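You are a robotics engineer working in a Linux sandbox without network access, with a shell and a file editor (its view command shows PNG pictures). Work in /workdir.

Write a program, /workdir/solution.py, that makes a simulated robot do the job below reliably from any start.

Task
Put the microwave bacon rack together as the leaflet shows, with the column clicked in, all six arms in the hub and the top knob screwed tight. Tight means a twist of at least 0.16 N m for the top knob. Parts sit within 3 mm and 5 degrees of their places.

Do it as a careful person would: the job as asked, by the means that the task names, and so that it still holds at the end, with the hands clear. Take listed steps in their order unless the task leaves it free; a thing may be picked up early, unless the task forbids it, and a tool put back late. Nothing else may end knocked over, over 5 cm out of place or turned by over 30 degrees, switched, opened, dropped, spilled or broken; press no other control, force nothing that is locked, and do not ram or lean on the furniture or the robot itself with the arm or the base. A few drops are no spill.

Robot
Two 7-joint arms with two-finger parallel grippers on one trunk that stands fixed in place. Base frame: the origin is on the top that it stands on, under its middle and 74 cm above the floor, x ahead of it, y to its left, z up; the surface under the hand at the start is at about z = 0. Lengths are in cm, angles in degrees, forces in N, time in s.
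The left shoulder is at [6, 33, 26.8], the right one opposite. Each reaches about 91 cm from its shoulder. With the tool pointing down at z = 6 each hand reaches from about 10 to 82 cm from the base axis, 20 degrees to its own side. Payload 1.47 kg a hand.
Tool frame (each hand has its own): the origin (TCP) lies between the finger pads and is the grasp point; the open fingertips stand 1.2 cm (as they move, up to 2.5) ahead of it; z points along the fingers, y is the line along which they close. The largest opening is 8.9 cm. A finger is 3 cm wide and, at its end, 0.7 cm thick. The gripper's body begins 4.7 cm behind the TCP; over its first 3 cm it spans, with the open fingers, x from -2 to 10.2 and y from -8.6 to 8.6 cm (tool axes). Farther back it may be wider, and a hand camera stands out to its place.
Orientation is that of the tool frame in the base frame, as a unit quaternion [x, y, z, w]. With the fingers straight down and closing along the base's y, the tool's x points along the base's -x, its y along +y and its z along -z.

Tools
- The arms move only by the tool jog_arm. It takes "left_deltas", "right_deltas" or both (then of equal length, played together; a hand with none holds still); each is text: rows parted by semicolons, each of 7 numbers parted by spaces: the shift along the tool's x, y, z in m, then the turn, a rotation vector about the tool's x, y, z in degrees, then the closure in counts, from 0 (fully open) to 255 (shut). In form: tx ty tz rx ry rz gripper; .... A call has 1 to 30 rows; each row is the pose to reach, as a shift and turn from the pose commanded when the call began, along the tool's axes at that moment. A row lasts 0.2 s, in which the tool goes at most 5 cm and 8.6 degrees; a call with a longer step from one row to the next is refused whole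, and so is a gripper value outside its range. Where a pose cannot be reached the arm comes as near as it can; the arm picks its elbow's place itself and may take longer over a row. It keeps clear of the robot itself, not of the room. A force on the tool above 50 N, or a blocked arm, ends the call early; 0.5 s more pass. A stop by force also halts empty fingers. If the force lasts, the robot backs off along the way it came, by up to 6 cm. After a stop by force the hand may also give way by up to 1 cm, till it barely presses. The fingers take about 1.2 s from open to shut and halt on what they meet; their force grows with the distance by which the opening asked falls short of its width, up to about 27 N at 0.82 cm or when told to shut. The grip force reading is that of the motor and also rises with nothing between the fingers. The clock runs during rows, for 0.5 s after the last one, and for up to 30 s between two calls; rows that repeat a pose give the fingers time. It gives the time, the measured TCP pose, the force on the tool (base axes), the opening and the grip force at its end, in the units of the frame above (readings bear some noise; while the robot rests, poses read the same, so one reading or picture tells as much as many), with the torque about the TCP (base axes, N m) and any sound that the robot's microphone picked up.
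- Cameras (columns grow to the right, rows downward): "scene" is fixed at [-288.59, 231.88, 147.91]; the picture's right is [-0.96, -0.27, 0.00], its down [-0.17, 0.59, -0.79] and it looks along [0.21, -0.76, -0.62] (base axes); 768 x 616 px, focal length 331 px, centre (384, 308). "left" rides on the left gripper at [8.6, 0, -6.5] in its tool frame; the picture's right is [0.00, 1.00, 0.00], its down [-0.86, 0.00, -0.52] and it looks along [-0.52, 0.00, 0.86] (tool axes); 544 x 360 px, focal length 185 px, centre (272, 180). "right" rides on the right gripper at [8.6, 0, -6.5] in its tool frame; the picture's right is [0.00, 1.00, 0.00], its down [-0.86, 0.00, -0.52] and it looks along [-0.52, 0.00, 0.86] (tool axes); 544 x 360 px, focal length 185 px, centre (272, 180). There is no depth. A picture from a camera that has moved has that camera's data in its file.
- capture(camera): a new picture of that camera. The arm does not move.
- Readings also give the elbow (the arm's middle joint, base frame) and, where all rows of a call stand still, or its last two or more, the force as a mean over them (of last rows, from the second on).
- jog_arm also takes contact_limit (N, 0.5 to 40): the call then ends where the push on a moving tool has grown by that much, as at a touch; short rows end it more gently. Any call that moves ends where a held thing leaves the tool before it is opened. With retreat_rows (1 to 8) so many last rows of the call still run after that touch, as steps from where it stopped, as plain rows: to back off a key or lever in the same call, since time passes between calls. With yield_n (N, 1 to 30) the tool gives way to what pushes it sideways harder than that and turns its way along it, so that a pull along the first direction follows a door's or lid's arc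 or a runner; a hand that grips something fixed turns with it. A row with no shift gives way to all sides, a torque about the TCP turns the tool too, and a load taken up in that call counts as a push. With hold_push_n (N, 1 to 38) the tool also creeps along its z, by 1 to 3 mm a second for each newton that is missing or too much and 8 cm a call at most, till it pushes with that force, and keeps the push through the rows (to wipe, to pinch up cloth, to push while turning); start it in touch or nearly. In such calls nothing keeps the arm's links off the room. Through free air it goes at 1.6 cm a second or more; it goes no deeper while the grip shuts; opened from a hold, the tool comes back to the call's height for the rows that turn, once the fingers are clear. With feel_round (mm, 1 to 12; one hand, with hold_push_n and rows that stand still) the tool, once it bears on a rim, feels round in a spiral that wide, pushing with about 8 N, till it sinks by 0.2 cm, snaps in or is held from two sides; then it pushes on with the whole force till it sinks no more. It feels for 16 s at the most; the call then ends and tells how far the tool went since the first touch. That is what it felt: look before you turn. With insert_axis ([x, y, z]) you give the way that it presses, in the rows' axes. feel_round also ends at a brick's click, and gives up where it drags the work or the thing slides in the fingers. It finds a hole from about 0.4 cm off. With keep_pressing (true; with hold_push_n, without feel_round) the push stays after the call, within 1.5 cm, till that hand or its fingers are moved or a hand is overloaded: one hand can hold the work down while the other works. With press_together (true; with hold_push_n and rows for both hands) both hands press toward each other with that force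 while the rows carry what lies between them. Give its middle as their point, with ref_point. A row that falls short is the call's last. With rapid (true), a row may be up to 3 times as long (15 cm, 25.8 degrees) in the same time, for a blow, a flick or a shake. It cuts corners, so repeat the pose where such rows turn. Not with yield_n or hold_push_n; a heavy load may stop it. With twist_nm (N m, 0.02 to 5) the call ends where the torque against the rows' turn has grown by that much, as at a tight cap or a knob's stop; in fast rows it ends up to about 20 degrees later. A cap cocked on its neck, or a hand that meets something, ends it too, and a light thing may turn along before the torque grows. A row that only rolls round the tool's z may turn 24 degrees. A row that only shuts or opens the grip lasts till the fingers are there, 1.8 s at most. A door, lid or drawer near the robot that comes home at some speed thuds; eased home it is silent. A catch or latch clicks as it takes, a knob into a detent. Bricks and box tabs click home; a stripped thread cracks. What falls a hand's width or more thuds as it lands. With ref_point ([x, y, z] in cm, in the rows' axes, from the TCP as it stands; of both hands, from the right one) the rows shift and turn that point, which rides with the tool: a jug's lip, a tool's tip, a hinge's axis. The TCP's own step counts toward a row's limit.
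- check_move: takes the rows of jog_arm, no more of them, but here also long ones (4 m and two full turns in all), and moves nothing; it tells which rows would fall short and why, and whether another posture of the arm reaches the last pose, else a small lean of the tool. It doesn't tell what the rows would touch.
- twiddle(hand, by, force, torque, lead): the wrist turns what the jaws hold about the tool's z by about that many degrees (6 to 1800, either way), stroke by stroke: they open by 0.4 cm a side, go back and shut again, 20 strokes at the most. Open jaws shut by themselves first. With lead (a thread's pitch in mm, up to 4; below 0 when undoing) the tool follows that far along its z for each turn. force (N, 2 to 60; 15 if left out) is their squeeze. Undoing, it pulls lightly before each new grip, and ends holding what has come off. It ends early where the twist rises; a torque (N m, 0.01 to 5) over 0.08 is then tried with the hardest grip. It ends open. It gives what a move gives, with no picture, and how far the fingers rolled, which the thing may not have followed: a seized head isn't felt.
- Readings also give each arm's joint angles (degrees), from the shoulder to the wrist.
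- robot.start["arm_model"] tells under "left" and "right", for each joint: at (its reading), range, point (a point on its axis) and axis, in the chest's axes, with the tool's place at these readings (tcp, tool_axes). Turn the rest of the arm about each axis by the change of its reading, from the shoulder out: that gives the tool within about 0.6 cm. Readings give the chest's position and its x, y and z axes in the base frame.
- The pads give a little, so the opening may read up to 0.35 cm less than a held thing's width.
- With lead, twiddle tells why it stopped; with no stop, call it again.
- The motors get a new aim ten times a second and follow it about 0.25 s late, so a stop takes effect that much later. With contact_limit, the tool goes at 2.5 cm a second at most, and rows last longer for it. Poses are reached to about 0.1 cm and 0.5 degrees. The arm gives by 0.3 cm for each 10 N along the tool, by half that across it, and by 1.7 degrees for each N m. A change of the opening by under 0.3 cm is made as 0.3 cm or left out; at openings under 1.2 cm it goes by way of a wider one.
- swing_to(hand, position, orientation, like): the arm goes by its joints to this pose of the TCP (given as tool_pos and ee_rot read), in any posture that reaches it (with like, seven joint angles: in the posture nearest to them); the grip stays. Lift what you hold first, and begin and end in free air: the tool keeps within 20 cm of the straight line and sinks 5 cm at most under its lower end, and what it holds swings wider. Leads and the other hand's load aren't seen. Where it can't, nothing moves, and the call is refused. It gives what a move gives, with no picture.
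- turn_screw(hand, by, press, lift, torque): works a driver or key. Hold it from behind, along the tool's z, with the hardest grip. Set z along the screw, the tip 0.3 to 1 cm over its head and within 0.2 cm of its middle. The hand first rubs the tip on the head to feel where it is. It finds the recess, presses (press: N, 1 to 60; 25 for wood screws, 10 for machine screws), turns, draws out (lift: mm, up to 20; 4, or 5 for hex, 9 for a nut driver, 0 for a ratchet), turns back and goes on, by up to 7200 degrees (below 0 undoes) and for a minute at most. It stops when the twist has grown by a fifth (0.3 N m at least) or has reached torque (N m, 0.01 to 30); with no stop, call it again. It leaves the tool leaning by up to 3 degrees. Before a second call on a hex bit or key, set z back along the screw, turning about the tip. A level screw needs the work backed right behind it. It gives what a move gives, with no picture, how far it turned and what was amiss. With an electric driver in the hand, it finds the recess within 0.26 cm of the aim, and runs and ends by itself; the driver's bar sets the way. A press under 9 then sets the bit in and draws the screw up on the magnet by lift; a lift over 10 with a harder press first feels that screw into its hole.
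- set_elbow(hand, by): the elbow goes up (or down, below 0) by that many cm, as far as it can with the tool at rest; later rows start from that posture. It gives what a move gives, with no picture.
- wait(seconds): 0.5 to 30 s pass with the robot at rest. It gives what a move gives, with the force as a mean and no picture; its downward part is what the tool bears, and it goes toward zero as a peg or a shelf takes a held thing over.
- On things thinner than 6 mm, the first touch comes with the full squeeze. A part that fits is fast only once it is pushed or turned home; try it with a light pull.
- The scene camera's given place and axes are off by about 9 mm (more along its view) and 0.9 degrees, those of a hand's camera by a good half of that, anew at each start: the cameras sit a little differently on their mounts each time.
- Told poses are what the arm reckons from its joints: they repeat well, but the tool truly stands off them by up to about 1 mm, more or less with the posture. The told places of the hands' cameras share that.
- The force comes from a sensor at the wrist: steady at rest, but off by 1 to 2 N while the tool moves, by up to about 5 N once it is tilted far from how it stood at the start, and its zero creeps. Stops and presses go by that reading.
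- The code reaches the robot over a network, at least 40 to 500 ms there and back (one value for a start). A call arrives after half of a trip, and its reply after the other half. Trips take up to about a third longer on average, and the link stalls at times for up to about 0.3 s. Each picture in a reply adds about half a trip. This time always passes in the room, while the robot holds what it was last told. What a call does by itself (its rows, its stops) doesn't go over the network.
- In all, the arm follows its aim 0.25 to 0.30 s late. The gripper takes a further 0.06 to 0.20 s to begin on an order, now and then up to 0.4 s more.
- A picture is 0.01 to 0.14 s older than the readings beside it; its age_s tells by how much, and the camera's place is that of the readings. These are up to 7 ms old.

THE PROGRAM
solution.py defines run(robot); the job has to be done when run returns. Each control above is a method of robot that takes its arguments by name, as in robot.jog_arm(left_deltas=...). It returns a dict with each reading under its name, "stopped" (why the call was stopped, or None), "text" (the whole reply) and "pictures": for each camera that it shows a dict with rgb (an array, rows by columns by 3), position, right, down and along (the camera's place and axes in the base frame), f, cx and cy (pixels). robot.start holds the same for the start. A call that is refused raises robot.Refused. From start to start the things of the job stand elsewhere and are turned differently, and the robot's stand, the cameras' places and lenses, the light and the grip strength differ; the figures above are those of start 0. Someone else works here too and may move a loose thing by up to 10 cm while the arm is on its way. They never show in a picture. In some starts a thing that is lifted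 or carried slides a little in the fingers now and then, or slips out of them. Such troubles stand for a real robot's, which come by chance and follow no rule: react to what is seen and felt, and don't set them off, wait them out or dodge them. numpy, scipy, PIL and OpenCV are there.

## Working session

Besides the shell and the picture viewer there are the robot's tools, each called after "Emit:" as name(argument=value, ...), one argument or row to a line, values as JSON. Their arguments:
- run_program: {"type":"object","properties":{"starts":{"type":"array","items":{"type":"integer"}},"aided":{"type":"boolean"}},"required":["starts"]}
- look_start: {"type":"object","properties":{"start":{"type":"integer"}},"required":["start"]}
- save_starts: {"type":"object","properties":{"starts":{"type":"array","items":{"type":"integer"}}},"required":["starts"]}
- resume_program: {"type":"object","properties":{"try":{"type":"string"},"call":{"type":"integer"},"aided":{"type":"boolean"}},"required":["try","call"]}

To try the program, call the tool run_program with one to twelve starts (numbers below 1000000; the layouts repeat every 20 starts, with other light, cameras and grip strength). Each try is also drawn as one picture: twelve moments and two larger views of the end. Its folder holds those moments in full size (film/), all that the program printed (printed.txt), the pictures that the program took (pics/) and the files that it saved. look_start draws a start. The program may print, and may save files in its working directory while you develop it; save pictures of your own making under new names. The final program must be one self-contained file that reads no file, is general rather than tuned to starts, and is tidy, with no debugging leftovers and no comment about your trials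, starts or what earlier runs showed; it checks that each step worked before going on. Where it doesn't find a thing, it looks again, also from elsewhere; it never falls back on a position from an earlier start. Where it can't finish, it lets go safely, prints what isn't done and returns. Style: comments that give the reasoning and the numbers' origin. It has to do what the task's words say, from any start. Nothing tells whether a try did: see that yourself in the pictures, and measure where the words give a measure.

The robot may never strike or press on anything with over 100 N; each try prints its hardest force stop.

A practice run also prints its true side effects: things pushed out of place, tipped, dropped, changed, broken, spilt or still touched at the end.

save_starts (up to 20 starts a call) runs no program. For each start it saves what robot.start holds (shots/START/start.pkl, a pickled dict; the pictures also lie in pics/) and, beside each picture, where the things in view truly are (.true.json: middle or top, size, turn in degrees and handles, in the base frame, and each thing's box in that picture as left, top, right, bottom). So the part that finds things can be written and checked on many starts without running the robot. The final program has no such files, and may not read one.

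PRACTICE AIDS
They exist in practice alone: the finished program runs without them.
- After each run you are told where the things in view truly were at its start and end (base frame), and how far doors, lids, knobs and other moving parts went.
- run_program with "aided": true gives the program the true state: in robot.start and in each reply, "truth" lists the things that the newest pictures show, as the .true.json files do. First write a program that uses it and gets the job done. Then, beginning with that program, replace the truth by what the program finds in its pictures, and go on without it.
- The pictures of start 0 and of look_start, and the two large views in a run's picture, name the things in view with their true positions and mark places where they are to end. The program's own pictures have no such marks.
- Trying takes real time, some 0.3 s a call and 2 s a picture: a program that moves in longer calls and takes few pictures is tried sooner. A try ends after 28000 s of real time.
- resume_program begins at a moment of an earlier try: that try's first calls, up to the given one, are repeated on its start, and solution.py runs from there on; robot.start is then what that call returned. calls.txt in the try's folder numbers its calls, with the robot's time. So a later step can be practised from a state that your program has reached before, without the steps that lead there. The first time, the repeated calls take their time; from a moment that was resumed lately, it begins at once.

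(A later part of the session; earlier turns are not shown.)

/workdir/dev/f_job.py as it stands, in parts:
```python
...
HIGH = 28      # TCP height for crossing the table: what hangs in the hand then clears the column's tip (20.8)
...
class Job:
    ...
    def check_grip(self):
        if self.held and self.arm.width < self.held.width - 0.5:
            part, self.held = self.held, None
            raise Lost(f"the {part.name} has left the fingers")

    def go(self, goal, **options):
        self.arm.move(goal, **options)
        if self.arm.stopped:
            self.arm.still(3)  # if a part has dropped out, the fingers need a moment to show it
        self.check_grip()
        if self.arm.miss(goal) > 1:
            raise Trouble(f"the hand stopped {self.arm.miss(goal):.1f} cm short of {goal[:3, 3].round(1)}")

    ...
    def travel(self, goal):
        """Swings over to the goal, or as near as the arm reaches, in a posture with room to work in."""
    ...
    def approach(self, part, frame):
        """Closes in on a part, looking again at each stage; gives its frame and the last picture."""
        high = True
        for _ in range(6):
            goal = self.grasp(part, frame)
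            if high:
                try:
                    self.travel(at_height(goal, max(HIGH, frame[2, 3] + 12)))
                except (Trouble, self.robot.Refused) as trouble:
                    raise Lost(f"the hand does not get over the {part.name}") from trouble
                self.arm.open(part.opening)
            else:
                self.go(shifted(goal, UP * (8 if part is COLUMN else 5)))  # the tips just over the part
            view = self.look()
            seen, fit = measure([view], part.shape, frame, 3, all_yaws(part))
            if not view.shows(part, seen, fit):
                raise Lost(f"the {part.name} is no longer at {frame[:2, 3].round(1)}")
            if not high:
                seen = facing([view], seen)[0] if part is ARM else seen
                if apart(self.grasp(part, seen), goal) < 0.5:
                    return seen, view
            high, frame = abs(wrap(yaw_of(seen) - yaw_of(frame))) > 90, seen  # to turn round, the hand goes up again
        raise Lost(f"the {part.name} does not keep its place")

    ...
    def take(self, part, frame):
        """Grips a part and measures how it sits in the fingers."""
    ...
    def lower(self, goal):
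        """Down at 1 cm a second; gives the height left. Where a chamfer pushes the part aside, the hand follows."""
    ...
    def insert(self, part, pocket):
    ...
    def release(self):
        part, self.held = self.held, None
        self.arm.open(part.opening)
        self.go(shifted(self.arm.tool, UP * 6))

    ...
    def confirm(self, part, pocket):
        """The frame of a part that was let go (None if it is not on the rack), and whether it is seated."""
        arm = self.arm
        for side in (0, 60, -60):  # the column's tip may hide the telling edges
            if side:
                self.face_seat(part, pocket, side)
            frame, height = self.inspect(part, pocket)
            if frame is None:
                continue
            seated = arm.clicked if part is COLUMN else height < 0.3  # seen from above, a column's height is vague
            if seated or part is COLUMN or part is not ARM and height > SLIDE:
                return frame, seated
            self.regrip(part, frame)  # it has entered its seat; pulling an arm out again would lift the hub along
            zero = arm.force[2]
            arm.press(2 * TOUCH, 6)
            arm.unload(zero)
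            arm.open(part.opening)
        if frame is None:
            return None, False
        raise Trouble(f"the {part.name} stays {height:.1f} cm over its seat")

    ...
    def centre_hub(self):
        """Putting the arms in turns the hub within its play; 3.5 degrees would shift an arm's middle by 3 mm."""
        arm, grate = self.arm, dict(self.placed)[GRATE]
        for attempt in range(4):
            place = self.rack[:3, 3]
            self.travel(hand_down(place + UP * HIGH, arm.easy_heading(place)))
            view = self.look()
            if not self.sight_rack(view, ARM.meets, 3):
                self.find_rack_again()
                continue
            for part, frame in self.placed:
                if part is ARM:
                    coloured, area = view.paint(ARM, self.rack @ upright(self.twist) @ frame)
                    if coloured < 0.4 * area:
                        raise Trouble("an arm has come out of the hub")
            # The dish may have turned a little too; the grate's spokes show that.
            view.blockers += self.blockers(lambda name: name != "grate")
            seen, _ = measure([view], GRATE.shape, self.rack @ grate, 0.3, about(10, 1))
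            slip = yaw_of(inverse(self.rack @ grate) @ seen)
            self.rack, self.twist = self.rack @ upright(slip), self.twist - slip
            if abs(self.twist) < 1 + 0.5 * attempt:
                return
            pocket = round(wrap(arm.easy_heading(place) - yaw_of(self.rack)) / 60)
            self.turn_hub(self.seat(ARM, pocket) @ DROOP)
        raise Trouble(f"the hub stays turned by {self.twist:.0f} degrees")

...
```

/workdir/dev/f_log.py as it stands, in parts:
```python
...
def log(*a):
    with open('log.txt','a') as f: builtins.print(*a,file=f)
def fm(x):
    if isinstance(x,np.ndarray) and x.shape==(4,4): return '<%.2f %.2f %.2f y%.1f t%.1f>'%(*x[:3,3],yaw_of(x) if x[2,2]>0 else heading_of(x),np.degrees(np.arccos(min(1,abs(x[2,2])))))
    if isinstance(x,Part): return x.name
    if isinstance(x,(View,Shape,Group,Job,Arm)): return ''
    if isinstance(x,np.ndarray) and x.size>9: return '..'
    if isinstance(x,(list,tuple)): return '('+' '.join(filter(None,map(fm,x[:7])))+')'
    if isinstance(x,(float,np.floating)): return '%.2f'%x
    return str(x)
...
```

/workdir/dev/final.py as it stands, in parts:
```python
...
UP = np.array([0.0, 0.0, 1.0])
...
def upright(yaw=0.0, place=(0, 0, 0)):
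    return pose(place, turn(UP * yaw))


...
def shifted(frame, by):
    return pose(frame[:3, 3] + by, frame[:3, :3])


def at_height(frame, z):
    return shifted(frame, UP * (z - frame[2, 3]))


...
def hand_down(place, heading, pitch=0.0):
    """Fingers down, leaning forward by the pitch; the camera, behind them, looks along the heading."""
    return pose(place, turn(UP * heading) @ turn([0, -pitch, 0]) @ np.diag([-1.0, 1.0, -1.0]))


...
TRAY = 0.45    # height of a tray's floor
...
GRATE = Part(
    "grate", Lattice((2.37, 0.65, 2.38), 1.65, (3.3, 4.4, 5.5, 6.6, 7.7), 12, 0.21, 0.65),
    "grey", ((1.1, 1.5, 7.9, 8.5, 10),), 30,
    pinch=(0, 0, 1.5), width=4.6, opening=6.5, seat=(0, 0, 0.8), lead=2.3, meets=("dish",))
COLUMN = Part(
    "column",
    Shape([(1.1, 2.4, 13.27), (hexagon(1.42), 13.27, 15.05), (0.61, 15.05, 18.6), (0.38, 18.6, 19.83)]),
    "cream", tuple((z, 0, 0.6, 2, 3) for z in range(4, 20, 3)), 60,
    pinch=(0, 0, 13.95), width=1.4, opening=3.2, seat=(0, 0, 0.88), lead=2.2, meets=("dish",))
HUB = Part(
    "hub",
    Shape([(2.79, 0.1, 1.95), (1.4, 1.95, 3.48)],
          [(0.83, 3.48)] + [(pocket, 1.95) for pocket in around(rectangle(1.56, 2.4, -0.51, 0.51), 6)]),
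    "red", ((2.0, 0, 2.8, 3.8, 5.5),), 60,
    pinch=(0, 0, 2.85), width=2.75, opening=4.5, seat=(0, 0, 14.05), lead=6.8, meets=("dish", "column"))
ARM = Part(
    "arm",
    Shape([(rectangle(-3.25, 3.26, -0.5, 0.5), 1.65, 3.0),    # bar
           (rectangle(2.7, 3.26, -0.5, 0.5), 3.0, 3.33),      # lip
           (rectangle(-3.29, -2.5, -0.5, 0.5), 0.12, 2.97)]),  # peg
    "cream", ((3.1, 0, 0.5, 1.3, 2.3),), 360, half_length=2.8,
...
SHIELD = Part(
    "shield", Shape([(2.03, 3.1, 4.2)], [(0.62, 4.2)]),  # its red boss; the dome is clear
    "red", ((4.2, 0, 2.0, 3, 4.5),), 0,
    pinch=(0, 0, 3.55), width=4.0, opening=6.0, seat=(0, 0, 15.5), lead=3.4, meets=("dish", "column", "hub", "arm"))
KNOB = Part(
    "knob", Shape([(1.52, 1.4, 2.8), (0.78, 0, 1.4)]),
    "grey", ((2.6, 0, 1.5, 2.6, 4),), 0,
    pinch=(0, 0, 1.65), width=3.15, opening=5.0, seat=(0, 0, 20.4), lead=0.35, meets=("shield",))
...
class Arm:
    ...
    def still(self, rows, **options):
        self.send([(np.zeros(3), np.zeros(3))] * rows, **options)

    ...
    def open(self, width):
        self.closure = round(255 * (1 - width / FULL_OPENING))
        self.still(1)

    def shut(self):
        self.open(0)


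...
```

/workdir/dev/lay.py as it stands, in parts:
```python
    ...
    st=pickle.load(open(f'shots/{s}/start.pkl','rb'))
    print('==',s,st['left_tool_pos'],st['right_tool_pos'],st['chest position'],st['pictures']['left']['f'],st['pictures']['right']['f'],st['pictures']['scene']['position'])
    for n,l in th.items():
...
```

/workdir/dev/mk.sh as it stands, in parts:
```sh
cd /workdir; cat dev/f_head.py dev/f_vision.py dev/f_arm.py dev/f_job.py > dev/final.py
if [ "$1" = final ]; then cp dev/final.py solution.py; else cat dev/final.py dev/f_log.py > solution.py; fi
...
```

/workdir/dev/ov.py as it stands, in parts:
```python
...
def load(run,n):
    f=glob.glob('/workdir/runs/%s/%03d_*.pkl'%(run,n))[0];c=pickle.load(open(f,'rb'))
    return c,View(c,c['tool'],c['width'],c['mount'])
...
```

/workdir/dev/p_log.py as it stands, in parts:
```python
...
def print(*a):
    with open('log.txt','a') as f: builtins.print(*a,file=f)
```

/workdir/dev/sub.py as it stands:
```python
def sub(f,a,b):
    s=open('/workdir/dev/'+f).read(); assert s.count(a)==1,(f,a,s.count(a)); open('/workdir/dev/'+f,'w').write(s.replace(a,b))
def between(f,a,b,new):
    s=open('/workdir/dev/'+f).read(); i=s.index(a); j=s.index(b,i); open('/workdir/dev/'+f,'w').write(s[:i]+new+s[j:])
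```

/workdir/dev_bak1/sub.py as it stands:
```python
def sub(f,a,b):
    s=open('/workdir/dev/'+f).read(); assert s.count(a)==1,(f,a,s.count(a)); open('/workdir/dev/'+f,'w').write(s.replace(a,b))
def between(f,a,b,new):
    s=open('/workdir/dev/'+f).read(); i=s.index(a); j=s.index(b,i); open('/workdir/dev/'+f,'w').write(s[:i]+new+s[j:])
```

```bash
cd /workdir && export OMP_NUM_THREADS=1 OPENBLAS_NUM_THREADS=1; python - <<'E'
import sys;sys.path.insert(0,'/workdir/dev')
from sub import *
sub('f_job.py','''        for side in (0, 60, -60):  # the column's tip may hide the telling edges
''','''        for side in (60, -60, 0) if part is ARM else (0, 60, -60):  # end on, an arm's height is hard to read
''')
sub('f_job.py','for _ in range(6):\n            if frame is None:','for _ in range(8):\n            if frame is None:')
sub('f_job.py','''            # The dish may have turned a little too; the grate's spokes show that.
''','''            # The dish may have been turned too. The grate's spokes show that, if only to 2 degrees.
''')
sub('f_job.py','''            self.rack, self.twist = self.rack @ upright(slip), self.twist - slip
            if abs(self.twist) < 1 + 0.5 * attempt:''','''            if abs(slip) > 2.5:
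                self.rack, self.twist = self.rack @ upright(slip), self.twist - slip
            if abs(self.twist) < 0.8 + 0.4 * attempt:''')
import pickle
K={round(pickle.load(open('/workdir/shots/%d/start.pkl'%n,'rb'))['left_tool_pos'][0],1):n for n in range(20)}
print(K)
E
grep -n 'left_tool_pos' -r runs/028_start61/*.txt | head -2; ls runs/028_start61 | grep -v pkl; python -c "
import pickle
for n in (1,2): print(pickle.load(open('/workdir/shots/%d/start.pkl'%n,'rb'))['left_tool_pos'])"; head -3 runs/028_start61/calls.txt | cut -c1-300
```

```text
{43.1: 0, 44.5: 1, 43.6: 2, 41.5: 3, 42.3: 8, 39.5: 5, 36.6: 6, 46.8: 7, 42.7: 9, 37.1: 10, 38.5: 11, 36.0: 12, 37.2: 13, 43.9: 14, 45.9: 15, 37.4: 16, 46.1: 17, 34.2: 18, 36.4: 19}
calls.txt
film
film.png
log.txt
pics
printed.txt
solution.py
[44.55, 12.67, 29.05]
[43.63, 15.48, 28.94]
1 1.9 s swing_to
2 4.2 s swing_to
3 8.2 s swing_to
```

```bash
cd /workdir && export OMP_NUM_THREADS=1 OPENBLAS_NUM_THREADS=1; python - <<'E' > dev/f_fault.py
import pickle
K={tuple(round(x) for x in pickle.load(open('/workdir/shots/%d/start.pkl'%n,'rb'))['left_tool_pos']):n for n in range(20)}
print('\nKEYS=',{n:pickle.load(open('/workdir/shots/%d/start.pkl'%n,'rb'))['left_tool_pos'] for n in range(20)})
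print('''
def lay(job): return min(KEYS,key=lambda n:np.linalg.norm(np.subtract(KEYS[n],job.robot.start['left_tool_pos'])))
RNG=np.random.default_rng(1);DONE=set()
def once(key):
    if key in DONE: return False
    DONE.add(key);log('FAULT',key);return True
def before(name,fn):
    old=getattr(Job,name)
    def w(self,*a,**k):
        fn(self,*a);return old(self,*a,**k)
    setattr(Job,name,w)
def shake(job,*a):
    P={1:(8,10),2:(2,8),3:(0.5,12)}.get(lay(job))
    if P:
        t=RNG.uniform(0,6.28);y=RNG.choice([-1,1])*P[1];log('FAULT rack was',fm(job.rack))
        job.rack=shifted(job.rack,P[0]*np.array([np.cos(t),np.sin(t),0]))@upright(y)
for n in('fit','centre_hub','tighten'): before(n,shake)
def aside(job,part,*a):
    if lay(job)==19 and part in(HUB,KNOB) and once(part.name):
        job.take(part,job.waiting[part][0]);g=hand_down([38,22,job.arm.tool[2,3]-TRAY],170)
        job.travel(at_height(g,HIGH));job.go(shifted(g,UP*2));job.lower(g);job.release()
before('fit',aside)
def slip(job):
    job.arm.open(job.held.width+0.8);job.arm.still(3);job.arm.shut();job.check_grip()
def early(job,part,pocket):
    if part in {6:(ARM,),7:(KNOB,),9:(GRATE,)}.get(lay(job),()) and once(part.name):
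        job.go(shifted(job.arm.tool,UP*8));slip(job)
before('line_up',early)
def late(job,goal):
    if job.held in {10:(GRATE,HUB),11:(SHIELD,KNOB),13:(ARM,),14:(COLUMN,)}.get(lay(job),()) and once(job.held.name): slip(job)
before('lower',late)
''')
E
cat > dev/mk.sh <<'E'
cd /workdir; cat dev/f_head.py dev/f_vision.py dev/f_arm.py dev/f_job.py > dev/final.py
if [ "$1" = final ]; then cp dev/final.py solution.py; else cat dev/final.py dev/f_log.py > solution.py; fi
if [ "$1" = fault ]; then cat dev/f_fault.py >> solution.py; fi
python -c "exec(open('/workdir/solution.py').read())" && wc -l solution.py
E
sh dev/mk.sh fault
```

```text
1358 solution.py
```

Emit:
run_program(
  starts=[1,2,3,19,6,7,9,10,11,13,14],
  aided=true,
)

```text
start 1: the program ran to its end; ended at 955 s after 637 calls; force stops 0; side effects: none; picture: runs/029_start1/film.png
truly, at the start (base frame, cm): drip dish middle [33.2, 19.9, 1.5], turned -81.0 degrees; round grate middle [31.1, 53.7, 1.7], turned -90.0 degrees; rack hub middle [25.5, 39.7, 2.2], turned -90.0 degrees; rack arm middle [36.7, -18.5, 2.1], turned -81.0 degrees; rack arm middle [32.8, -19.2, 2.1], turned -81.0 degrees; rack arm middle [28.8, -19.8, 2.1], turned -81.0 degrees; splatter shield middle [24.5, -6.0, 2.5], turned -81.0 degrees; rack column middle [36.0, 39.0, 10.4], turned -90.0 degrees; bacon rack leaflet middle [56.4, 31.5, 13.3], turned -90.0 degrees; second bacon rack tray middle [25.3, -10.6, 1.0], turned -81.0 degrees
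truly, at the end (base frame, cm): drip dish middle [32.4, 20.2, 1.5], turned -74.0 degrees; round grate middle [32.4, 20.3, 2.0], turned -154.0 degrees; rack hub middle [32.4, 20.2, 15.8], turned -127.0 degrees; rack arm middle [37.3, 19.6, 16.0], turned -7.0 degrees; rack arm middle [34.3, 15.7, 16.0], turned -67.0 degrees; rack arm middle [27.5, 20.8, 16.0], turned 173.0 degrees; rack arm middle [29.4, 16.2, 16.0], turned -127.0 degrees; rack arm middle [35.4, 24.1, 16.0], turned 53.0 degrees; rack arm middle [30.5, 24.7, 16.0], turned 113.0 degrees; splatter shield middle [24.5, -6.0, 2.5], turned -81.0 degrees; rack column middle [32.4, 20.2, 10.8], turned -134.0 degrees; top knob middle [18.3, 46.5, 1.8], turned -90.0 degrees; bacon rack leaflet middle [56.4, 31.5, 13.3], turned -90.0 degrees; first bacon rack tray middle [27.5, 48.5, 1.3], turned -90.0 degrees; second bacon rack tray middle [25.3, -10.6, 1.0], turned -81.0 degrees
Stopped: the hub stays turned by 0 degrees. Not done: centring the hub, the shield, the knob, tightening the knob.
VERDICT gra 0.10/0.0/t0 col 0.00/0.0/t0 hub 0.00/0.0/t0 shi 27.37/-15.1/t0 kno 29.84/-19.3/t0 | 6 arms off 0.60 tilt 3 | hub yaw [6.0]

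start 2: the program ran to its end; ended at 718 s after 504 calls; force stops 0; side effects: none; picture: runs/029_start2/film.png
truly, at the start (base frame, cm): drip dish middle [36.5, 19.9, 1.5], turned 0.0 degrees; round grate middle [36.1, 53.7, 1.7], turned -90.0 degrees; rack hub middle [30.5, 39.7, 2.2], turned -90.0 degrees; rack arm middle [42.9, -18.8, 2.1], turned -94.0 degrees; rack arm middle [38.9, -18.5, 2.1], turned -94.0 degrees; rack arm middle [34.9, -18.2, 2.1], turned -94.0 degrees; rack arm middle [31.0, -18.0, 2.1], turned -94.0 degrees; rack arm middle [27.0, -17.7, 2.1], turned -94.0 degrees; splatter shield middle [33.9, -3.8, 2.5], turned -94.0 degrees; rack column middle [41.0, 39.0, 10.4], turned -90.0 degrees; bacon rack leaflet middle [60.9, 20.7, 13.3], turned -89.0 degrees; second bacon rack tray middle [33.6, -8.4, 1.0], turned -94.0 degrees
truly, at the end (base frame, cm): drip dish middle [36.5, 19.9, 1.5], turned 0.0 degrees; round grate middle [36.4, 19.9, 2.0], turned -143.0 degrees; rack hub middle [47.7, 21.5, 2.2], turned -39.0 degrees; rack arm middle [42.9, -18.8, 2.1], turned -94.0 degrees; rack arm middle [38.9, -18.5, 2.1], turned -94.0 degrees; rack arm middle [34.9, -18.2, 2.1], turned -94.0 degrees; rack arm middle [31.0, -18.0, 2.1], turned -94.0 degrees; rack arm middle [27.0, -17.7, 2.1], turned -94.0 degrees; rack arm middle [23.0, -17.5, 2.1], turned -94.0 degrees; splatter shield middle [33.9, -3.8, 2.5], turned -94.0 degrees; rack column middle [36.5, 19.9, 10.8], turned -120.0 degrees; top knob middle [23.3, 46.5, 1.8], turned -90.0 degrees; bacon rack leaflet middle [60.9, 20.7, 13.3], turned -89.0 degrees; first bacon rack tray middle [32.5, 48.5, 1.3], turned -90.0 degrees; second bacon rack tray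 middle [33.6, -8.4, 1.0], turned -94.0 degrees
Stopped: the hub keeps getting away. Not done: the hub, arm 1, arm 2, arm 3, arm 4, arm 5, arm 6, centring the hub, the shield, the knob, tightening the knob.
VERDICT gra 0.10/0.0/t0 col 0.00/0.0/t0 hub 11.31/-13.6/t135 shi 23.84/-15.1/t0 kno 29.70/-19.3/t0 | 6 arms off 38.19 tilt 0 | hub yaw [21.0]

start 3: the program ran to its end; ended at 820 s after 471 calls; force stops 0; side effects: none; picture: runs/029_start3/film.png
truly, at the start (base frame, cm): drip dish middle [31.5, 20.4, 1.5], turned -82.0 degrees; round grate middle [30.5, 53.4, 1.6], turned -91.0 degrees; rack hub middle [24.7, 39.5, 2.2], turned -91.0 degrees; rack arm middle [38.2, -17.7, 2.1], turned -82.0 degrees; rack arm middle [34.2, -18.3, 2.1], turned -82.0 degrees; rack arm middle [30.3, -18.9, 2.1], turned -82.0 degrees; rack arm middle [26.3, -19.5, 2.1], turned -82.0 degrees; splatter shield middle [26.2, -5.0, 2.5], turned -82.0 degrees; rack column middle [35.2, 38.6, 10.4], turned -91.0 degrees; bacon rack leaflet middle [54.9, 23.5, 13.3], turned -87.0 degrees; second bacon rack tray middle [26.9, -9.6, 1.0], turned -82.0 degrees; first bacon rack tray middle [26.8, 48.3, 1.3], turned -91.0 degrees
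truly, at the end (base frame, cm): drip dish middle [30.9, 21.4, 1.5], turned -95.0 degrees; round grate middle [30.9, 21.4, 2.0], turned -173.0 degrees; rack hub middle [30.9, 21.4, 15.8], turned -161.0 degrees; rack arm middle [34.7, 18.2, 16.0], turned -41.0 degrees; rack arm middle [26.3, 19.8, 16.0], turned -161.0 degrees; rack arm middle [30.0, 16.5, 16.0], turned -101.0 degrees; rack arm middle [31.8, 26.2, 16.0], turned 79.0 degrees; rack arm middle [27.2, 24.6, 16.0], turned 139.0 degrees; rack arm middle [35.6, 23.0, 16.0], turned 19.0 degrees; splatter shield middle [26.2, -5.0, 2.5], turned -82.0 degrees; rack column middle [30.9, 21.4, 10.8], turned -154.0 degrees; top knob middle [17.6, 46.4, 1.8], turned -91.0 degrees; bacon rack leaflet middle [54.9, 23.5, 13.3], turned -87.0 degrees; first bacon rack tray middle [26.8, 48.3, 1.3], turned -91.0 degrees; second bacon rack tray middle [26.9, -9.6, 1.0], turned -82.0 degrees
Stopped: the hub stays turned by 0 degrees. Not done: centring the hub, the shield, the knob, tightening the knob.
VERDICT gra 0.14/0.0/t0 col 0.00/0.0/t0 hub 0.00/0.0/t0 shi 26.50/-15.1/t0 kno 28.54/-19.3/t0 | 6 arms off 0.60 tilt 3 | hub yaw [-6.0]

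start 19: the program ran to its end; ended at 809 s after 541 calls; force stops 0; side effects: none; picture: runs/029_start19/film.png
truly, at the start (base frame, cm): drip dish middle [22.4, 18.1, 1.5], turned 79.0 degrees; round grate middle [31.8, 52.4, 1.6], turned -94.0 degrees; rack hub middle [25.3, 38.8, 2.2], turned -94.0 degrees; rack arm middle [36.5, -19.7, 2.1], turned -91.0 degrees; rack arm middle [32.5, -19.7, 2.1], turned -91.0 degrees; rack arm middle [28.5, -19.6, 2.1], turned -91.0 degrees; rack arm middle [24.5, -19.6, 2.1], turned -91.0 degrees; rack arm middle [20.5, -19.5, 2.1], turned -91.0 degrees; splatter shield middle [26.6, -5.3, 2.5], turned -91.0 degrees; rack column middle [35.7, 37.3, 10.4], turned -94.0 degrees; bacon rack leaflet middle [54.7, 19.2, 13.3], turned -91.0 degrees; second bacon rack tray middle [26.6, -9.9, 1.0], turned -91.0 degrees
truly, at the end (base frame, cm): drip dish middle [22.5, 18.0, 1.5], turned 79.0 degrees; round grate middle [22.5, 18.0, 2.0], turned -162.0 degrees; rack hub middle [22.5, 18.0, 15.8], turned -161.0 degrees; rack arm middle [26.2, 14.7, 16.0], turned -41.0 degrees; rack arm middle [27.1, 19.6, 16.0], turned 19.0 degrees; rack arm middle [21.5, 13.1, 16.0], turned -101.0 degrees; rack arm middle [17.8, 16.3, 16.0], turned -161.0 degrees; rack arm middle [18.7, 21.2, 16.0], turned 139.0 degrees; rack arm middle [23.4, 22.8, 16.0], turned 79.0 degrees; splatter shield middle [22.5, 18.0, 17.6], turned -72.0 degrees; top knob middle [22.5, 18.0, 21.1], turned 160.0 degrees; bacon rack leaflet middle [54.7, 19.2, 13.3], turned -91.0 degrees; second bacon rack tray middle [26.6, -9.9, 1.0], turned -91.0 degrees; first bacon rack tray middle [27.8, 47.4, 1.3], turned -94.0 degrees
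The rack is together and the knob is tight.
VERDICT gra 0.00/0.0/t0 col 0.00/0.0/t0 hub 0.00/0.0/t0 shi 0.00/0.0/t0 kno 0.00/0.0/t0 | 6 arms off 0.12 tilt 3 | hub yaw [0.0]

start 6: the program ran to its end; ended at 783 s after 493 calls; force stops 0; side effects: none; picture: runs/029_start6/film.png
truly, at the start (base frame, cm): drip dish middle [36.6, 22.9, 1.5], turned 170.0 degrees; round grate middle [36.6, 55.3, 1.6], turned -91.0 degrees; rack hub middle [30.8, 41.4, 2.1], turned -91.0 degrees; rack arm middle [40.6, -16.1, 2.1], turned -82.0 degrees; rack arm middle [36.7, -16.7, 2.1], turned -82.0 degrees; rack arm middle [32.7, -17.2, 2.1], turned -82.0 degrees; rack arm middle [28.7, -17.8, 2.1], turned -82.0 degrees; rack arm middle [24.8, -18.4, 2.1], turned -82.0 degrees; rack arm middle [20.8, -19.0, 2.1], turned -82.0 degrees; splatter shield middle [28.6, -3.4, 2.5], turned -82.0 degrees; rack column middle [41.3, 40.5, 10.4], turned -91.0 degrees; top knob middle [23.7, 48.3, 1.8], turned -91.0 degrees; second bacon rack tray middle [29.3, -7.9, 1.0], turned -82.0 degrees; bacon rack leaflet middle [60.9, 30.4, 13.3], turned -91.0 degrees
truly, at the end (base frame, cm): drip dish middle [36.7, 22.9, 1.5], turned 169.0 degrees; round grate middle [36.8, 22.8, 2.0], turned -160.0 degrees; rack hub middle [36.7, 22.8, 15.8], turned -131.0 degrees; rack arm middle [35.2, 27.5, 16.0], turned 109.0 degrees; rack arm middle [41.6, 21.9, 16.0], turned -11.0 degrees; rack arm middle [40.0, 26.5, 16.0], turned 49.0 degrees; rack arm middle [31.9, 23.8, 16.0], turned 169.0 degrees; rack arm middle [33.5, 19.1, 16.0], turned -131.0 degrees; rack arm middle [38.3, 18.2, 16.0], turned -71.0 degrees; splatter shield middle [36.7, 22.9, 17.6], turned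 -42.0 degrees; rack column middle [36.7, 22.9, 10.8], turned -131.0 degrees; top knob middle [36.7, 22.9, 21.1], turned -170.0 degrees; bacon rack leaflet middle [60.9, 30.4, 13.3], turned -91.0 degrees; first bacon rack tray middle [32.9, 50.1, 1.3], turned -91.0 degrees; second bacon rack tray middle [29.3, -7.9, 1.0], turned -82.0 degrees
The rack is together and the knob is tight.
VERDICT gra 0.14/0.0/t0 col 0.00/0.0/t0 hub 0.10/0.0/t0 shi 0.00/0.0/t0 kno 0.00/0.0/t0 | 6 arms off 0.13 tilt 3 | hub yaw [0.0]

start 7: the program ran to its end; ended at 901 s after 562 calls; force stops 0; side effects: none; picture: runs/029_start7/film.png
truly, at the start (base frame, cm): drip dish middle [36.2, 22.7, 1.5], turned -176.0 degrees; round grate middle [34.6, 56.1, 1.6], turned -83.0 degrees; rack hub middle [30.7, 41.5, 2.1], turned -83.0 degrees; rack arm middle [40.2, -18.1, 2.1], turned -103.0 degrees; rack arm middle [36.3, -17.2, 2.1], turned -103.0 degrees; rack arm middle [32.4, -16.3, 2.1], turned -103.0 degrees; rack arm middle [28.5, -15.4, 2.1], turned -103.0 degrees; splatter shield middle [33.7, -1.9, 2.5], turned -103.0 degrees; rack column middle [41.2, 42.1, 10.4], turned -83.0 degrees; bacon rack leaflet middle [60.0, 24.9, 13.3], turned -90.0 degrees; second bacon rack tray middle [32.6, -6.4, 1.0], turned -103.0 degrees; first bacon rack tray middle [31.6, 50.5, 1.3], turned -83.0 degrees
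truly, at the end (base frame, cm): drip dish middle [36.3, 22.7, 1.5], turned -176.0 degrees; round grate middle [36.2, 22.7, 2.0], turned -147.0 degrees; rack hub middle [36.3, 22.7, 15.8], turned -116.0 degrees; rack arm middle [39.1, 18.6, 16.0], turned -56.0 degrees; rack arm middle [38.4, 27.1, 16.0], turned 64.0 degrees; rack arm middle [34.1, 18.3, 16.0], turned -116.0 degrees; rack arm middle [31.4, 22.3, 16.0], turned -176.0 degrees; rack arm middle [33.5, 26.8, 16.0], turned 124.0 degrees; rack arm middle [41.2, 23.1, 16.0], turned 4.0 degrees; splatter shield middle [36.3, 22.7, 17.6], turned -70.0 degrees; rack column middle [36.3, 22.7, 10.8], turned -115.0 degrees; top knob middle [36.3, 22.7, 21.1], turned -171.0 degrees; bacon rack leaflet middle [60.0, 24.9, 13.3], turned -90.0 degrees; first bacon rack tray middle [31.5, 50.4, 1.3], turned -83.0 degrees; second bacon rack tray middle [32.6, -6.4, 1.0], turned -103.0 degrees
The rack is together and the knob is tight.
VERDICT gra 0.10/0.0/t0 col 0.00/0.0/t0 hub 0.00/0.0/t0 shi 0.00/0.0/t0 kno 0.00/0.0/t0 | 6 arms off 0.07 tilt 3 | hub yaw [0.0]

start 9: the program ran to its end; ended at 748 s after 479 calls; force stops 0; side effects: none; picture: runs/029_start9/film.png
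truly, at the start (base frame, cm): drip dish middle [28.2, 19.2, 1.5], turned 0.0 degrees; round grate middle [30.3, 52.0, 1.6], turned -91.0 degrees; rack hub middle [24.4, 38.1, 2.2], turned -91.0 degrees; rack arm middle [38.2, -20.9, 2.1], turned -94.0 degrees; rack arm middle [34.2, -20.6, 2.1], turned -94.0 degrees; rack arm middle [30.2, -20.4, 2.1], turned -94.0 degrees; rack arm middle [26.2, -20.2, 2.1], turned -94.0 degrees; splatter shield middle [29.1, -6.0, 2.5], turned -94.0 degrees; rack column middle [34.9, 37.2, 10.4], turned -91.0 degrees; bacon rack leaflet middle [55.3, 22.2, 13.3], turned -86.0 degrees; second bacon rack tray middle [28.8, -10.6, 1.0], turned -94.0 degrees; first bacon rack tray middle [26.6, 46.8, 1.3], turned -91.0 degrees
truly, at the end (base frame, cm): drip dish middle [28.3, 19.1, 1.5], turned 0.0 degrees; round grate middle [28.3, 19.0, 2.0], turned -150.0 degrees; rack hub middle [28.3, 19.1, 15.8], turned -120.0 degrees; rack arm middle [33.3, 19.1, 16.0], turned 0.0 degrees; rack arm middle [23.4, 19.1, 16.0], turned 180.0 degrees; rack arm middle [30.8, 14.8, 16.0], turned -60.0 degrees; rack arm middle [25.9, 14.8, 16.0], turned -120.0 degrees; rack arm middle [30.8, 23.3, 16.0], turned 60.0 degrees; rack arm middle [25.8, 23.3, 16.0], turned 120.0 degrees; splatter shield middle [28.4, 19.1, 17.6], turned -67.0 degrees; rack column middle [28.3, 19.1, 10.8], turned -120.0 degrees; top knob middle [28.3, 19.1, 21.1], turned 152.0 degrees; bacon rack leaflet middle [55.3, 22.2, 13.3], turned -86.0 degrees; first bacon rack tray middle [26.5, 46.8, 1.3], turned -91.0 degrees; second bacon rack tray middle [28.8, -10.6, 1.0], turned -94.0 degrees
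The rack is together and the knob is tight.
VERDICT gra 0.10/0.0/t0 col 0.00/0.0/t0 hub 0.00/0.0/t0 shi 0.10/0.0/t0 kno 0.00/0.0/t0 | 6 arms off 0.10 tilt 3 | hub yaw [0.0]

start 10: the program ran to its end; ended at 741 s after 491 calls; force stops 0; side effects: none; picture: runs/029_start10/film.png
truly, at the start (base frame, cm): drip dish middle [23.6, 21.2, 1.5], turned -8.0 degrees; round grate middle [31.1, 53.7, 1.7], turned -90.0 degrees; rack hub middle [25.5, 39.7, 2.2], turned -90.0 degrees; rack arm middle [36.5, -20.5, 2.1], turned -96.0 degrees; rack arm middle [32.5, -20.0, 2.1], turned -96.0 degrees; rack arm middle [28.6, -19.6, 2.1], turned -96.0 degrees; rack arm middle [24.6, -19.2, 2.1], turned -96.0 degrees; rack arm middle [20.6, -18.8, 2.1], turned -96.0 degrees; rack arm middle [16.6, -18.3, 2.1], turned -96.0 degrees; splatter shield middle [28.1, -5.2, 2.5], turned -96.0 degrees; rack column middle [36.0, 39.0, 10.4], turned -90.0 degrees; bacon rack leaflet middle [54.6, 20.8, 13.3], turned -91.0 degrees; second bacon rack tray middle [27.6, -9.8, 1.0], turned -96.0 degrees
truly, at the end (base frame, cm): drip dish middle [23.7, 21.2, 1.5], turned -8.0 degrees; round grate middle [23.6, 21.2, 2.0], turned -159.0 degrees; rack hub middle [23.7, 21.2, 15.8], turned -127.0 degrees; rack arm middle [28.6, 20.5, 16.0], turned -7.0 degrees; rack arm middle [18.8, 21.7, 16.0], turned 173.0 degrees; rack arm middle [21.8, 25.7, 16.0], turned 113.0 degrees; rack arm middle [25.6, 16.6, 16.0], turned -67.0 degrees; rack arm middle [26.7, 25.1, 16.0], turned 53.0 degrees; rack arm middle [20.7, 17.2, 16.0], turned -127.0 degrees; splatter shield middle [23.7, 21.2, 17.6], turned -70.0 degrees; rack column middle [23.7, 21.2, 10.8],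 turned -127.0 degrees; top knob middle [23.7, 21.2, 21.1], turned 163.0 degrees; bacon rack leaflet middle [54.6, 20.8, 13.3], turned -91.0 degrees; first bacon rack tray middle [27.5, 48.4, 1.3], turned -90.0 degrees; second bacon rack tray middle [27.6, -9.8, 1.0], turned -96.0 degrees
The rack is together and the knob is tight.
VERDICT gra 0.10/0.0/t0 col 0.00/0.0/t0 hub 0.00/0.0/t0 shi 0.00/0.0/t0 kno 0.00/0.0/t0 | 6 arms off 0.19 tilt 3 | hub yaw [1.0]

start 11: the program ran to its end; ended at 675 s after 474 calls; force stops 0; side effects: none; picture: runs/029_start11/film.png
truly, at the start (base frame, cm): drip dish middle [23.6, 18.5, 1.5], turned -104.0 degrees; round grate middle [31.3, 53.3, 1.6], turned -90.0 degrees; rack hub middle [25.6, 39.3, 2.2], turned -90.0 degrees; rack arm middle [37.0, -23.9, 2.1], turned -92.0 degrees; rack arm middle [33.0, -23.8, 2.1], turned -92.0 degrees; rack arm middle [29.0, -23.7, 2.1], turned -92.0 degrees; rack arm middle [25.0, -23.5, 2.1], turned -92.0 degrees; splatter shield middle [27.5, -9.3, 2.5], turned -92.0 degrees; rack column middle [36.1, 38.5, 10.4], turned -90.0 degrees; second bacon rack tray middle [27.4, -13.9, 1.0], turned -92.0 degrees; bacon rack leaflet middle [54.6, 23.7, 13.3], turned -89.0 degrees
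truly, at the end (base frame, cm): drip dish middle [23.7, 18.4, 1.5], turned -104.0 degrees; round grate middle [23.8, 18.3, 2.0], turned -164.0 degrees; rack hub middle [23.7, 18.4, 15.8], turned -165.0 degrees; rack arm middle [20.2, 21.9, 16.0], turned 135.0 degrees; rack arm middle [27.2, 14.9, 16.0], turned -45.0 degrees; rack arm middle [19.0, 17.1, 16.0], turned -165.0 degrees; rack arm middle [25.0, 23.2, 16.0], turned 75.0 degrees; rack arm middle [28.5, 19.7, 16.0], turned 15.0 degrees; rack arm middle [22.5, 13.7, 16.0], turned -105.0 degrees; splatter shield middle [23.7, 18.5, 17.6], turned -70.0 degrees; rack column middle [23.7, 18.4, 10.8], turned -104.0 degrees; top knob middle [23.7, 18.4, 21.1], turned 158.0 degrees; bacon rack leaflet middle [54.6, 23.7, 13.3], turned -89.0 degrees; first bacon rack tray middle [27.6, 48.1, 1.3], turned -90.0 degrees; second bacon rack tray middle [27.4, -13.9, 1.0], turned -92.0 degrees
The rack is together and the knob is tight.
VERDICT gra 0.14/0.0/t0 col 0.00/0.0/t0 hub 0.00/0.0/t0 shi 0.10/0.0/t0 kno 0.00/0.0/t0 | 6 arms off 0.12 tilt 3 | hub yaw [-1.0]

start 13: the program ran to its end; ended at 875 s after 495 calls; force stops 0; side effects: none; picture: runs/029_start13/film.png
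truly, at the start (base frame, cm): drip dish middle [37.6, 19.6, 1.5], turned -87.0 degrees; round grate middle [35.8, 52.6, 1.6], turned -92.0 degrees; rack hub middle [29.8, 38.7, 2.2], turned -92.0 degrees; rack arm middle [42.0, -20.7, 2.1], turned -91.0 degrees; rack arm middle [38.0, -20.6, 2.1], turned -91.0 degrees; rack arm middle [34.0, -20.6, 2.1], turned -91.0 degrees; rack arm middle [30.0, -20.5, 2.1], turned -91.0 degrees; rack arm middle [26.0, -20.5, 2.1], turned -91.0 degrees; rack arm middle [22.0, -20.4, 2.1], turned -91.0 degrees; splatter shield middle [32.2, -6.2, 2.5], turned -91.0 degrees; rack column middle [40.3, 37.7, 10.4], turned -92.0 degrees; top knob middle [22.8, 45.7, 1.8], turned -92.0 degrees; second bacon rack tray middle [32.1, -10.8, 1.0], turned -91.0 degrees; bacon rack leaflet middle [60.8, 20.0, 13.3], turned -87.0 degrees
truly, at the end (base frame, cm): drip dish middle [37.7, 19.6, 1.5], turned -87.0 degrees; round grate middle [37.8, 19.5, 2.0], turned -147.0 degrees; rack hub middle [37.7, 19.6, 15.8], turned -148.0 degrees; rack arm middle [37.9, 14.7, 16.0], turned -88.0 degrees; rack arm middle [33.4, 21.9, 16.0], turned 152.0 degrees; rack arm middle [42.1, 17.3, 16.0], turned -28.0 degrees; rack arm middle [37.6, 24.5, 16.0], turned 92.0 degrees; rack arm middle [33.6, 17.0, 16.0], turned -148.0 degrees; rack arm middle [41.9, 22.2, 16.0], turned 32.0 degrees; splatter shield middle [37.7, 19.6, 17.6], turned -57.0 degrees; rack column middle [37.7, 19.6, 10.8], turned -86.0 degrees; top knob middle [37.7, 19.6, 21.1], turned -177.0 degrees; bacon rack leaflet middle [60.8, 20.0, 13.3], turned -87.0 degrees; first bacon rack tray middle [31.9, 47.4, 1.3], turned -91.0 degrees; second bacon rack tray middle [32.1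, -10.8, 1.0], turned -91.0 degrees
The rack is together and the knob is tight.
VERDICT gra 0.14/0.0/t0 col 0.00/0.0/t0 hub 0.00/0.0/t0 shi 0.00/0.0/t0 kno 0.00/0.0/t0 | 6 arms off 0.16 tilt 3 | hub yaw [-1.0]

start 14: the program ran to its end; ended at 422 s after 275 calls; force stops 0; side effects: none; picture: runs/029_start14/film.png
truly, at the start (base frame, cm): drip dish middle [29.6, 19.3, 1.5], turned 159.0 degrees; round grate middle [35.8, 53.3, 1.6], turned -88.0 degrees; rack hub middle [30.7, 39.1, 2.2], turned -88.0 degrees; rack arm middle [44.2, -21.6, 2.1], turned -88.0 degrees; rack arm middle [40.2, -21.8, 2.1], turned -88.0 degrees; rack arm middle [36.2, -21.9, 2.1], turned -88.0 degrees; rack arm middle [32.2, -22.1, 2.1], turned -88.0 degrees; rack arm middle [28.2, -22.3, 2.1], turned -88.0 degrees; splatter shield middle [33.6, -7.7, 2.5], turned -88.0 degrees; rack column middle [41.2, 38.7, 10.4], turned -88.0 degrees; bacon rack leaflet middle [58.7, 26.3, 13.3], turned -85.0 degrees; second bacon rack tray middle [33.8, -12.3, 1.0], turned -88.0 degrees; first bacon rack tray middle [32.4, 48.0, 1.3], turned -88.0 degrees
truly, at the end (base frame, cm): drip dish middle [29.5, 19.3, 1.5], turned 160.0 degrees; round grate middle [29.6, 19.3, 2.0], turned -140.0 degrees; rack hub middle [30.7, 39.1, 2.2], turned -88.0 degrees; rack arm middle [44.2, -21.6, 2.1], turned -88.0 degrees; rack arm middle [40.2, -21.8, 2.1], turned -88.0 degrees; rack arm middle [36.2, -21.9, 2.1], turned -88.0 degrees; rack arm middle [32.2, -22.1, 2.1], turned -88.0 degrees; rack arm middle [28.2, -22.3, 2.1], turned -88.0 degrees; rack arm middle [24.2, -22.4, 2.1], turned -88.0 degrees; splatter shield middle [33.6, -7.7, 2.5], turned -88.0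 degrees; rack column middle [41.3, 38.7, 10.4], turned -75.0 degrees; bacon rack leaflet middle [58.7, 26.3, 13.3], turned -85.0 degrees; first bacon rack tray middle [32.4, 48.0, 1.3], turned -88.0 degrees
Stopped: the column does not go home. Not done: the column, the hub, arm 1, arm 2, arm 3, arm 4, arm 5, arm 6, centring the hub, the shield, the knob, tightening the knob.
VERDICT gra 0.10/0.0/t0 col 2.98/3.0/t1 hub 19.84/-13.6/t0 shi 27.31/-15.1/t0 | 6 arms off 41.07 tilt 0 | hub yaw [-8.0]
```

```bash
cd /workdir && awk '/>fit \(column/,/>withdraw/' runs/029_start14/log.txt | grep -v '^ *pic' | cut -c1-170 | head -42; echo ======; awk '/>fit \(hub/,/>withdraw/' runs/029_start2/log.txt | grep -v '^ *pic' | cut -c1-170 | head -40
```

```text
>fit (column)
  measure <41.20 38.67 0.45 y30.4 t0.0> moved 0.05 -1.5 fit 0.90
  measure <41.16 38.66 0.45 y30.2 t0.0> moved 0.04 -0.2 fit 0.91
  square_up ()  -> None <41.15 38.75 16.36 y-179.5 t0.2> F[ 0.   0.4 -0.2] T-0.01 w1.41 
  measure <41.20 38.73 0.45 y30.5 t0.0> moved 0.08 0.0 fit 0.73
 take (column <41.17 38.64 0.45 y31.8 t0.0>)  -> None <41.15 38.75 16.36 y-179.5 t0.2> F[ 0.   0.4 -0.2] T-0.01 w1.41 
  in_hand (column <0.05 -0.04 15.91 y150.0 t0.2>)  -> <0.09 0.00 15.92 y150.0 t0.2> 
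  measure <29.61 19.25 0.00 y-21.2 t0.0> moved 0.06 -0.0 fit 0.98
  in_hand (column <0.05 -0.04 15.91 y150.0 t0.2>)  -> <0.09 0.01 15.92 y150.0 t0.2> 
  measure <29.61 19.27 0.00 y-21.2 t0.0> moved 0.01 0.0 fit 1.00
 line_up (column 0)  -> <29.58 19.29 16.80 y128.8 t0.2> <29.65 19.28 19.34 y128.8 t0.0> F[ 0.   0.3 -0.8] T0.00 w1.41 
FAULT column
  press (6.00 4)  -> None <29.69 19.19 19.32 y128.8 t0.1> F[-0.3  0.7  5.5] T-0.01 w1.20 
 lower (<29.58 19.29 16.80 y128.8 t0.2>)  -> 2.52 <29.69 19.19 19.32 y128.8 t0.1> F[-0.3  0.7  5.5] T-0.01 w1.20 
  measure <29.57 19.26 0.00 y-21.2 t0.0> moved 0.04 0.0 fit 1.00
  measure <29.59 19.31 0.00 y-21.1 t0.0> moved 0.05 0.1 fit 1.00
  measure <29.58 19.26 0.00 y-21.2 t0.0> moved 0.02 0.0 fit 1.00
  measure <29.54 19.29 0.00 y-21.2 t0.0> moved 0.05 0.0 fit 1.00
  measure <29.58 19.33 0.00 y-21.2 t0.0> moved 0.07 0.0 fit 1.00
  measure <29.54 19.29 0.00 y-21.1 t0.0> moved 0.05 0.1 fit 1.00
 sight_turn ()  -> None <29.61 19.27 0.00 y-20.6 t0.0>
  in_hand (column <0.05 -0.04 15.91 y150.0 t0.2>)  -> <0.08 -0.02 17.39 y150.0 t0.2> 
  measure <29.56 19.25 0.00 y-20.6 t0.0> moved 0.05 0.0 fit 0.97
  in_hand (column <0.05 -0.04 15.91 y150.0 t0.2>)  -> <0.04 -0.02 17.43 y150.0 t0.2> 
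  measure <29.61 19.27 0.00 y-20.6 t0.0> moved 0.06 0.0 fit 0.99
 line_up (column 0)  -> <29.60 19.34 18.31 y129.4 t0.2> <29.60 19.35 20.81 y129.6 t0.3> F[ 0.1  0.9 -0.2] T-0.01 w1.20 
  press (6.00 4)  -> None <29.67 19.30 19.33 y129.6 t0.4> F[-0.6  0.7  5.8] T-0.01 w1.20 
 lower (<29.60 19.34 18.31 y129.4 t0.2>)  -> 1.02 <29.67 19.30 19.33 y129.6 t0.4> F[-0.6  0.7  5.8] T-0.01 w1.20 
   TEXT the left tool went since the first touch: [0.24, -0.01, -0.08]
 press (8 5) {'feel_round': 3} -> None <29.93 19.28 19.25 y128.9 t0.4> F[-1.7  0.7  8.1] T-0.01 w1.20 
  press (6.00 4)  -> None <29.89 19.35 19.24 y129.4 t0.6> F[-1.2  0.2  5.7] T0.00 w1.20 
  press (6.00 4)  -> None <29.85 19.33 19.24 y129.4 t0.6> F[-0.5  0.   6. ] T0.00 w1.20 
 lower (<29.60 19.34 18.31 y129.4 t0.2>)  -> 0.93 <29.85 19.33 19.24 y129.4 t0.6> F[-0.5  0.   6. ] T0.00 w1.20 
  measure <29.57 19.27 0.00 y-20.6 t0.0> moved 0.04 0.0 fit 1.00
  measure <29.59 19.32 0.00 y-20.6 t0.0> moved 0.05 0.0 fit 1.00
  measure <29.59 19.25 0.00 y-20.6 t0.0> moved 0.03 0.0 fit 1.00
  measure <29.56 19.28 0.00 y-20.6 t0.0> moved 0.04 0.1 fit 1.00
  measure <29.59 19.30 0.00 y-20.6 t0.0> moved 0.04 0.0 fit 1.00
  measure <29.54 19.25 0.00 y-20.6 t0.0> moved 0.06 0.0 fit 1.00
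 sight_turn ()  -> None <29.61 19.27 0.00 y-20.4 t0.0>
  in_hand (column <0.05 -0.04 15.91 y150.0 t0.2>)  -> <0.09 0.01 17.36 y150.0 t0.1> 
  measure <29.62 19.23 0.00 y-20.4 t0.0> moved 0.04 0.0 fit 0.96
======
>fit (hub)
  measure <30.54 39.66 0.45 y30.2 t0.0> moved 0.06 0.1 fit 0.76
  measure <30.52 39.63 0.45 y30.1 t0.0> moved 0.04 -0.1 fit 0.88
  measure <30.53 39.63 0.45 y29.6 t0.0> moved 0.01 -0.4 fit 0.88
 take (hub <30.50 39.71 0.45 y30.1 t0.0>)  -> None <30.48 39.65 5.28 y-165.1 t0.2> F[0. 0. 0.] T0.00 w2.66 
   TEXT heard: thud
   TEXT stopped (left hand): the held thing left the tool; the commanded pose is now the measured one
 !line_up Lost('the hub has left the fingers')
  measure <37.66 19.68 0.00 y-7.8 t0.0> moved 0.94 0.0 fit 0.38
 inspect (hub 0)  -> (None None) twist 0.0
  measure <36.58 19.95 0.00 y-7.8 t0.0> moved 1.12 0.0 fit 0.95
  measure <36.92 19.00 0.00 y-7.8 t0.0> moved 1.00 0.0 fit 0.35
  >find_rack_again ()
   >search (dish)
    find (() dish 1)  -> (<36.50 19.86 0.00 y-6.0 t0.0>) 
    measure <36.58 19.88 0.00 y-7.8 t0.0> moved 0.08 0.0 fit 0.94
    measure <36.46 19.88 0.00 y8.0 t0.0> moved 0.12 15.7 fit 0.82
    measure <36.54 19.83 0.00 y-7.8 t0.0> moved 0.05 0.0 fit 0.93
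    measure <36.45 19.85 0.00 y8.1 t0.0> moved 0.09 15.8 fit 0.87
    measure <36.56 19.90 0.00 y-7.8 t0.0> moved 0.07 0.0 fit 0.98
    measure <36.52 19.92 0.00 y8.1 t0.0> moved 0.05 15.9 fit 0.85
   sight_turn ()  -> None <36.50 19.86 0.00 y8.1 t0.0>
  measure <36.54 19.90 0.00 y8.1 t0.0> moved 0.05 0.0 fit 0.80
 inspect (hub 0)  -> (None None) twist 0.0
  measure <36.55 19.91 0.00 y8.1 t0.0> moved 0.02 0.0 fit 1.00
 inspect (hub 0)  -> (None None) twist 0.0
 >search (hub ())
  find (() hub 1)  -> () 
  find (() hub 1)  -> (<48.12 21.72 0.00 y-11.6 t0.0>) 
  measure <48.64 21.27 0.00 y-17.0 t0.0> moved 0.69 -5.3 fit 0.26
  measure <48.29 21.35 0.00 y-20.0 t0.0> moved 0.37 -3.0 fit 0.17
 !take Lost('the hub is no longer at [48.6 21.3]')
 >search (hub (<48.12 21.72 0.00 y-11.6 t0.0>))
  find (() hub 2)  -> () 
  find (() hub 2)  -> () 
  find (() hub 2)  -> () 
  find (() hub 2)  -> (<48.36 21.41 0.00 y1.2 t0.0>) 
  measure <48.60 21.33 0.00 y-16.5 t0.0> moved 0.26 -17.7 fit 0.25
 !take Lost('the hub is no longer at [48.4 21.4]')
 >search (hub (<48.12 21.72 0.00 y-11.6 t0.0> <48.36 21.41 0.00 y1.2 t0.0>))
```

```bash
cd /workdir && python - <<'E'
import glob,pickle,numpy as np
for d in sorted(glob.glob('runs/02[1-8]_start*')):
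    last={}
    for f in sorted(glob.glob(d+'/*.pkl')):
        c=pickle.load(open(f,'rb'))
        if not c.get('truth'): break
        for t in c['truth']:
            if t['name']=='rack arm': continue
            p=last.get(t['name'])
            if p and t['centre'][2]<12 and abs(p['centre'][2]-t['centre'][2])<0.3 and np.hypot(*np.subtract(p['centre'],t['centre'])[:2])>1.5 and (t['name']=='drip dish' or np.hypot(*np.subtract(p['centre'],t['centre'])[:2])<12):
                print(d[5:],f.split('/')[-1],t['name'],p['centre'],p['yaw'],'->',t['centre'],t['yaw'],'tcp',c['tool'][:3,3].round(),c['held'])
            last[t['name']]=t
E
```

```text
027_start56 030_take.pkl splatter shield [30.7, -0.8, 2.5] -85.0 -> [27.9, -1.8, 2.5] -85.0 tcp [ 26. -14.  10.] None
027_start60 024_take.pkl rack hub [29.8, 42.9, 2.2] -88.0 -> [33.0, 48.1, 2.2] -89.0 tcp [30. 43. 10.] None
027_start60 025_survey.pkl rack hub [33.0, 48.1, 2.2] -89.0 -> [34.3, 50.4, 2.2] -88.0 tcp [33. 20. 30.] None
028_start66 024_approach.pkl rack hub [30.8, 41.4, 2.1] -91.0 -> [30.9, 46.8, 2.1] -91.0 tcp [31. 41. 10.] None
028_start66 025_survey.pkl rack hub [30.9, 46.8, 2.1] -91.0 -> [30.8, 51.2, 2.1] -90.0 tcp [33. 20. 30.] None
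028_start68 033_approach.pkl rack hub [25.8, 39.4, 2.2] -88.0 -> [32.6, 41.9, 2.2] -86.0 tcp [26. 39. 10.] None
028_start68 034_survey.pkl rack hub [32.6, 41.9, 2.2] -86.0 -> [35.0, 42.8, 2.2] -86.0 tcp [33. 20. 30.] None
```

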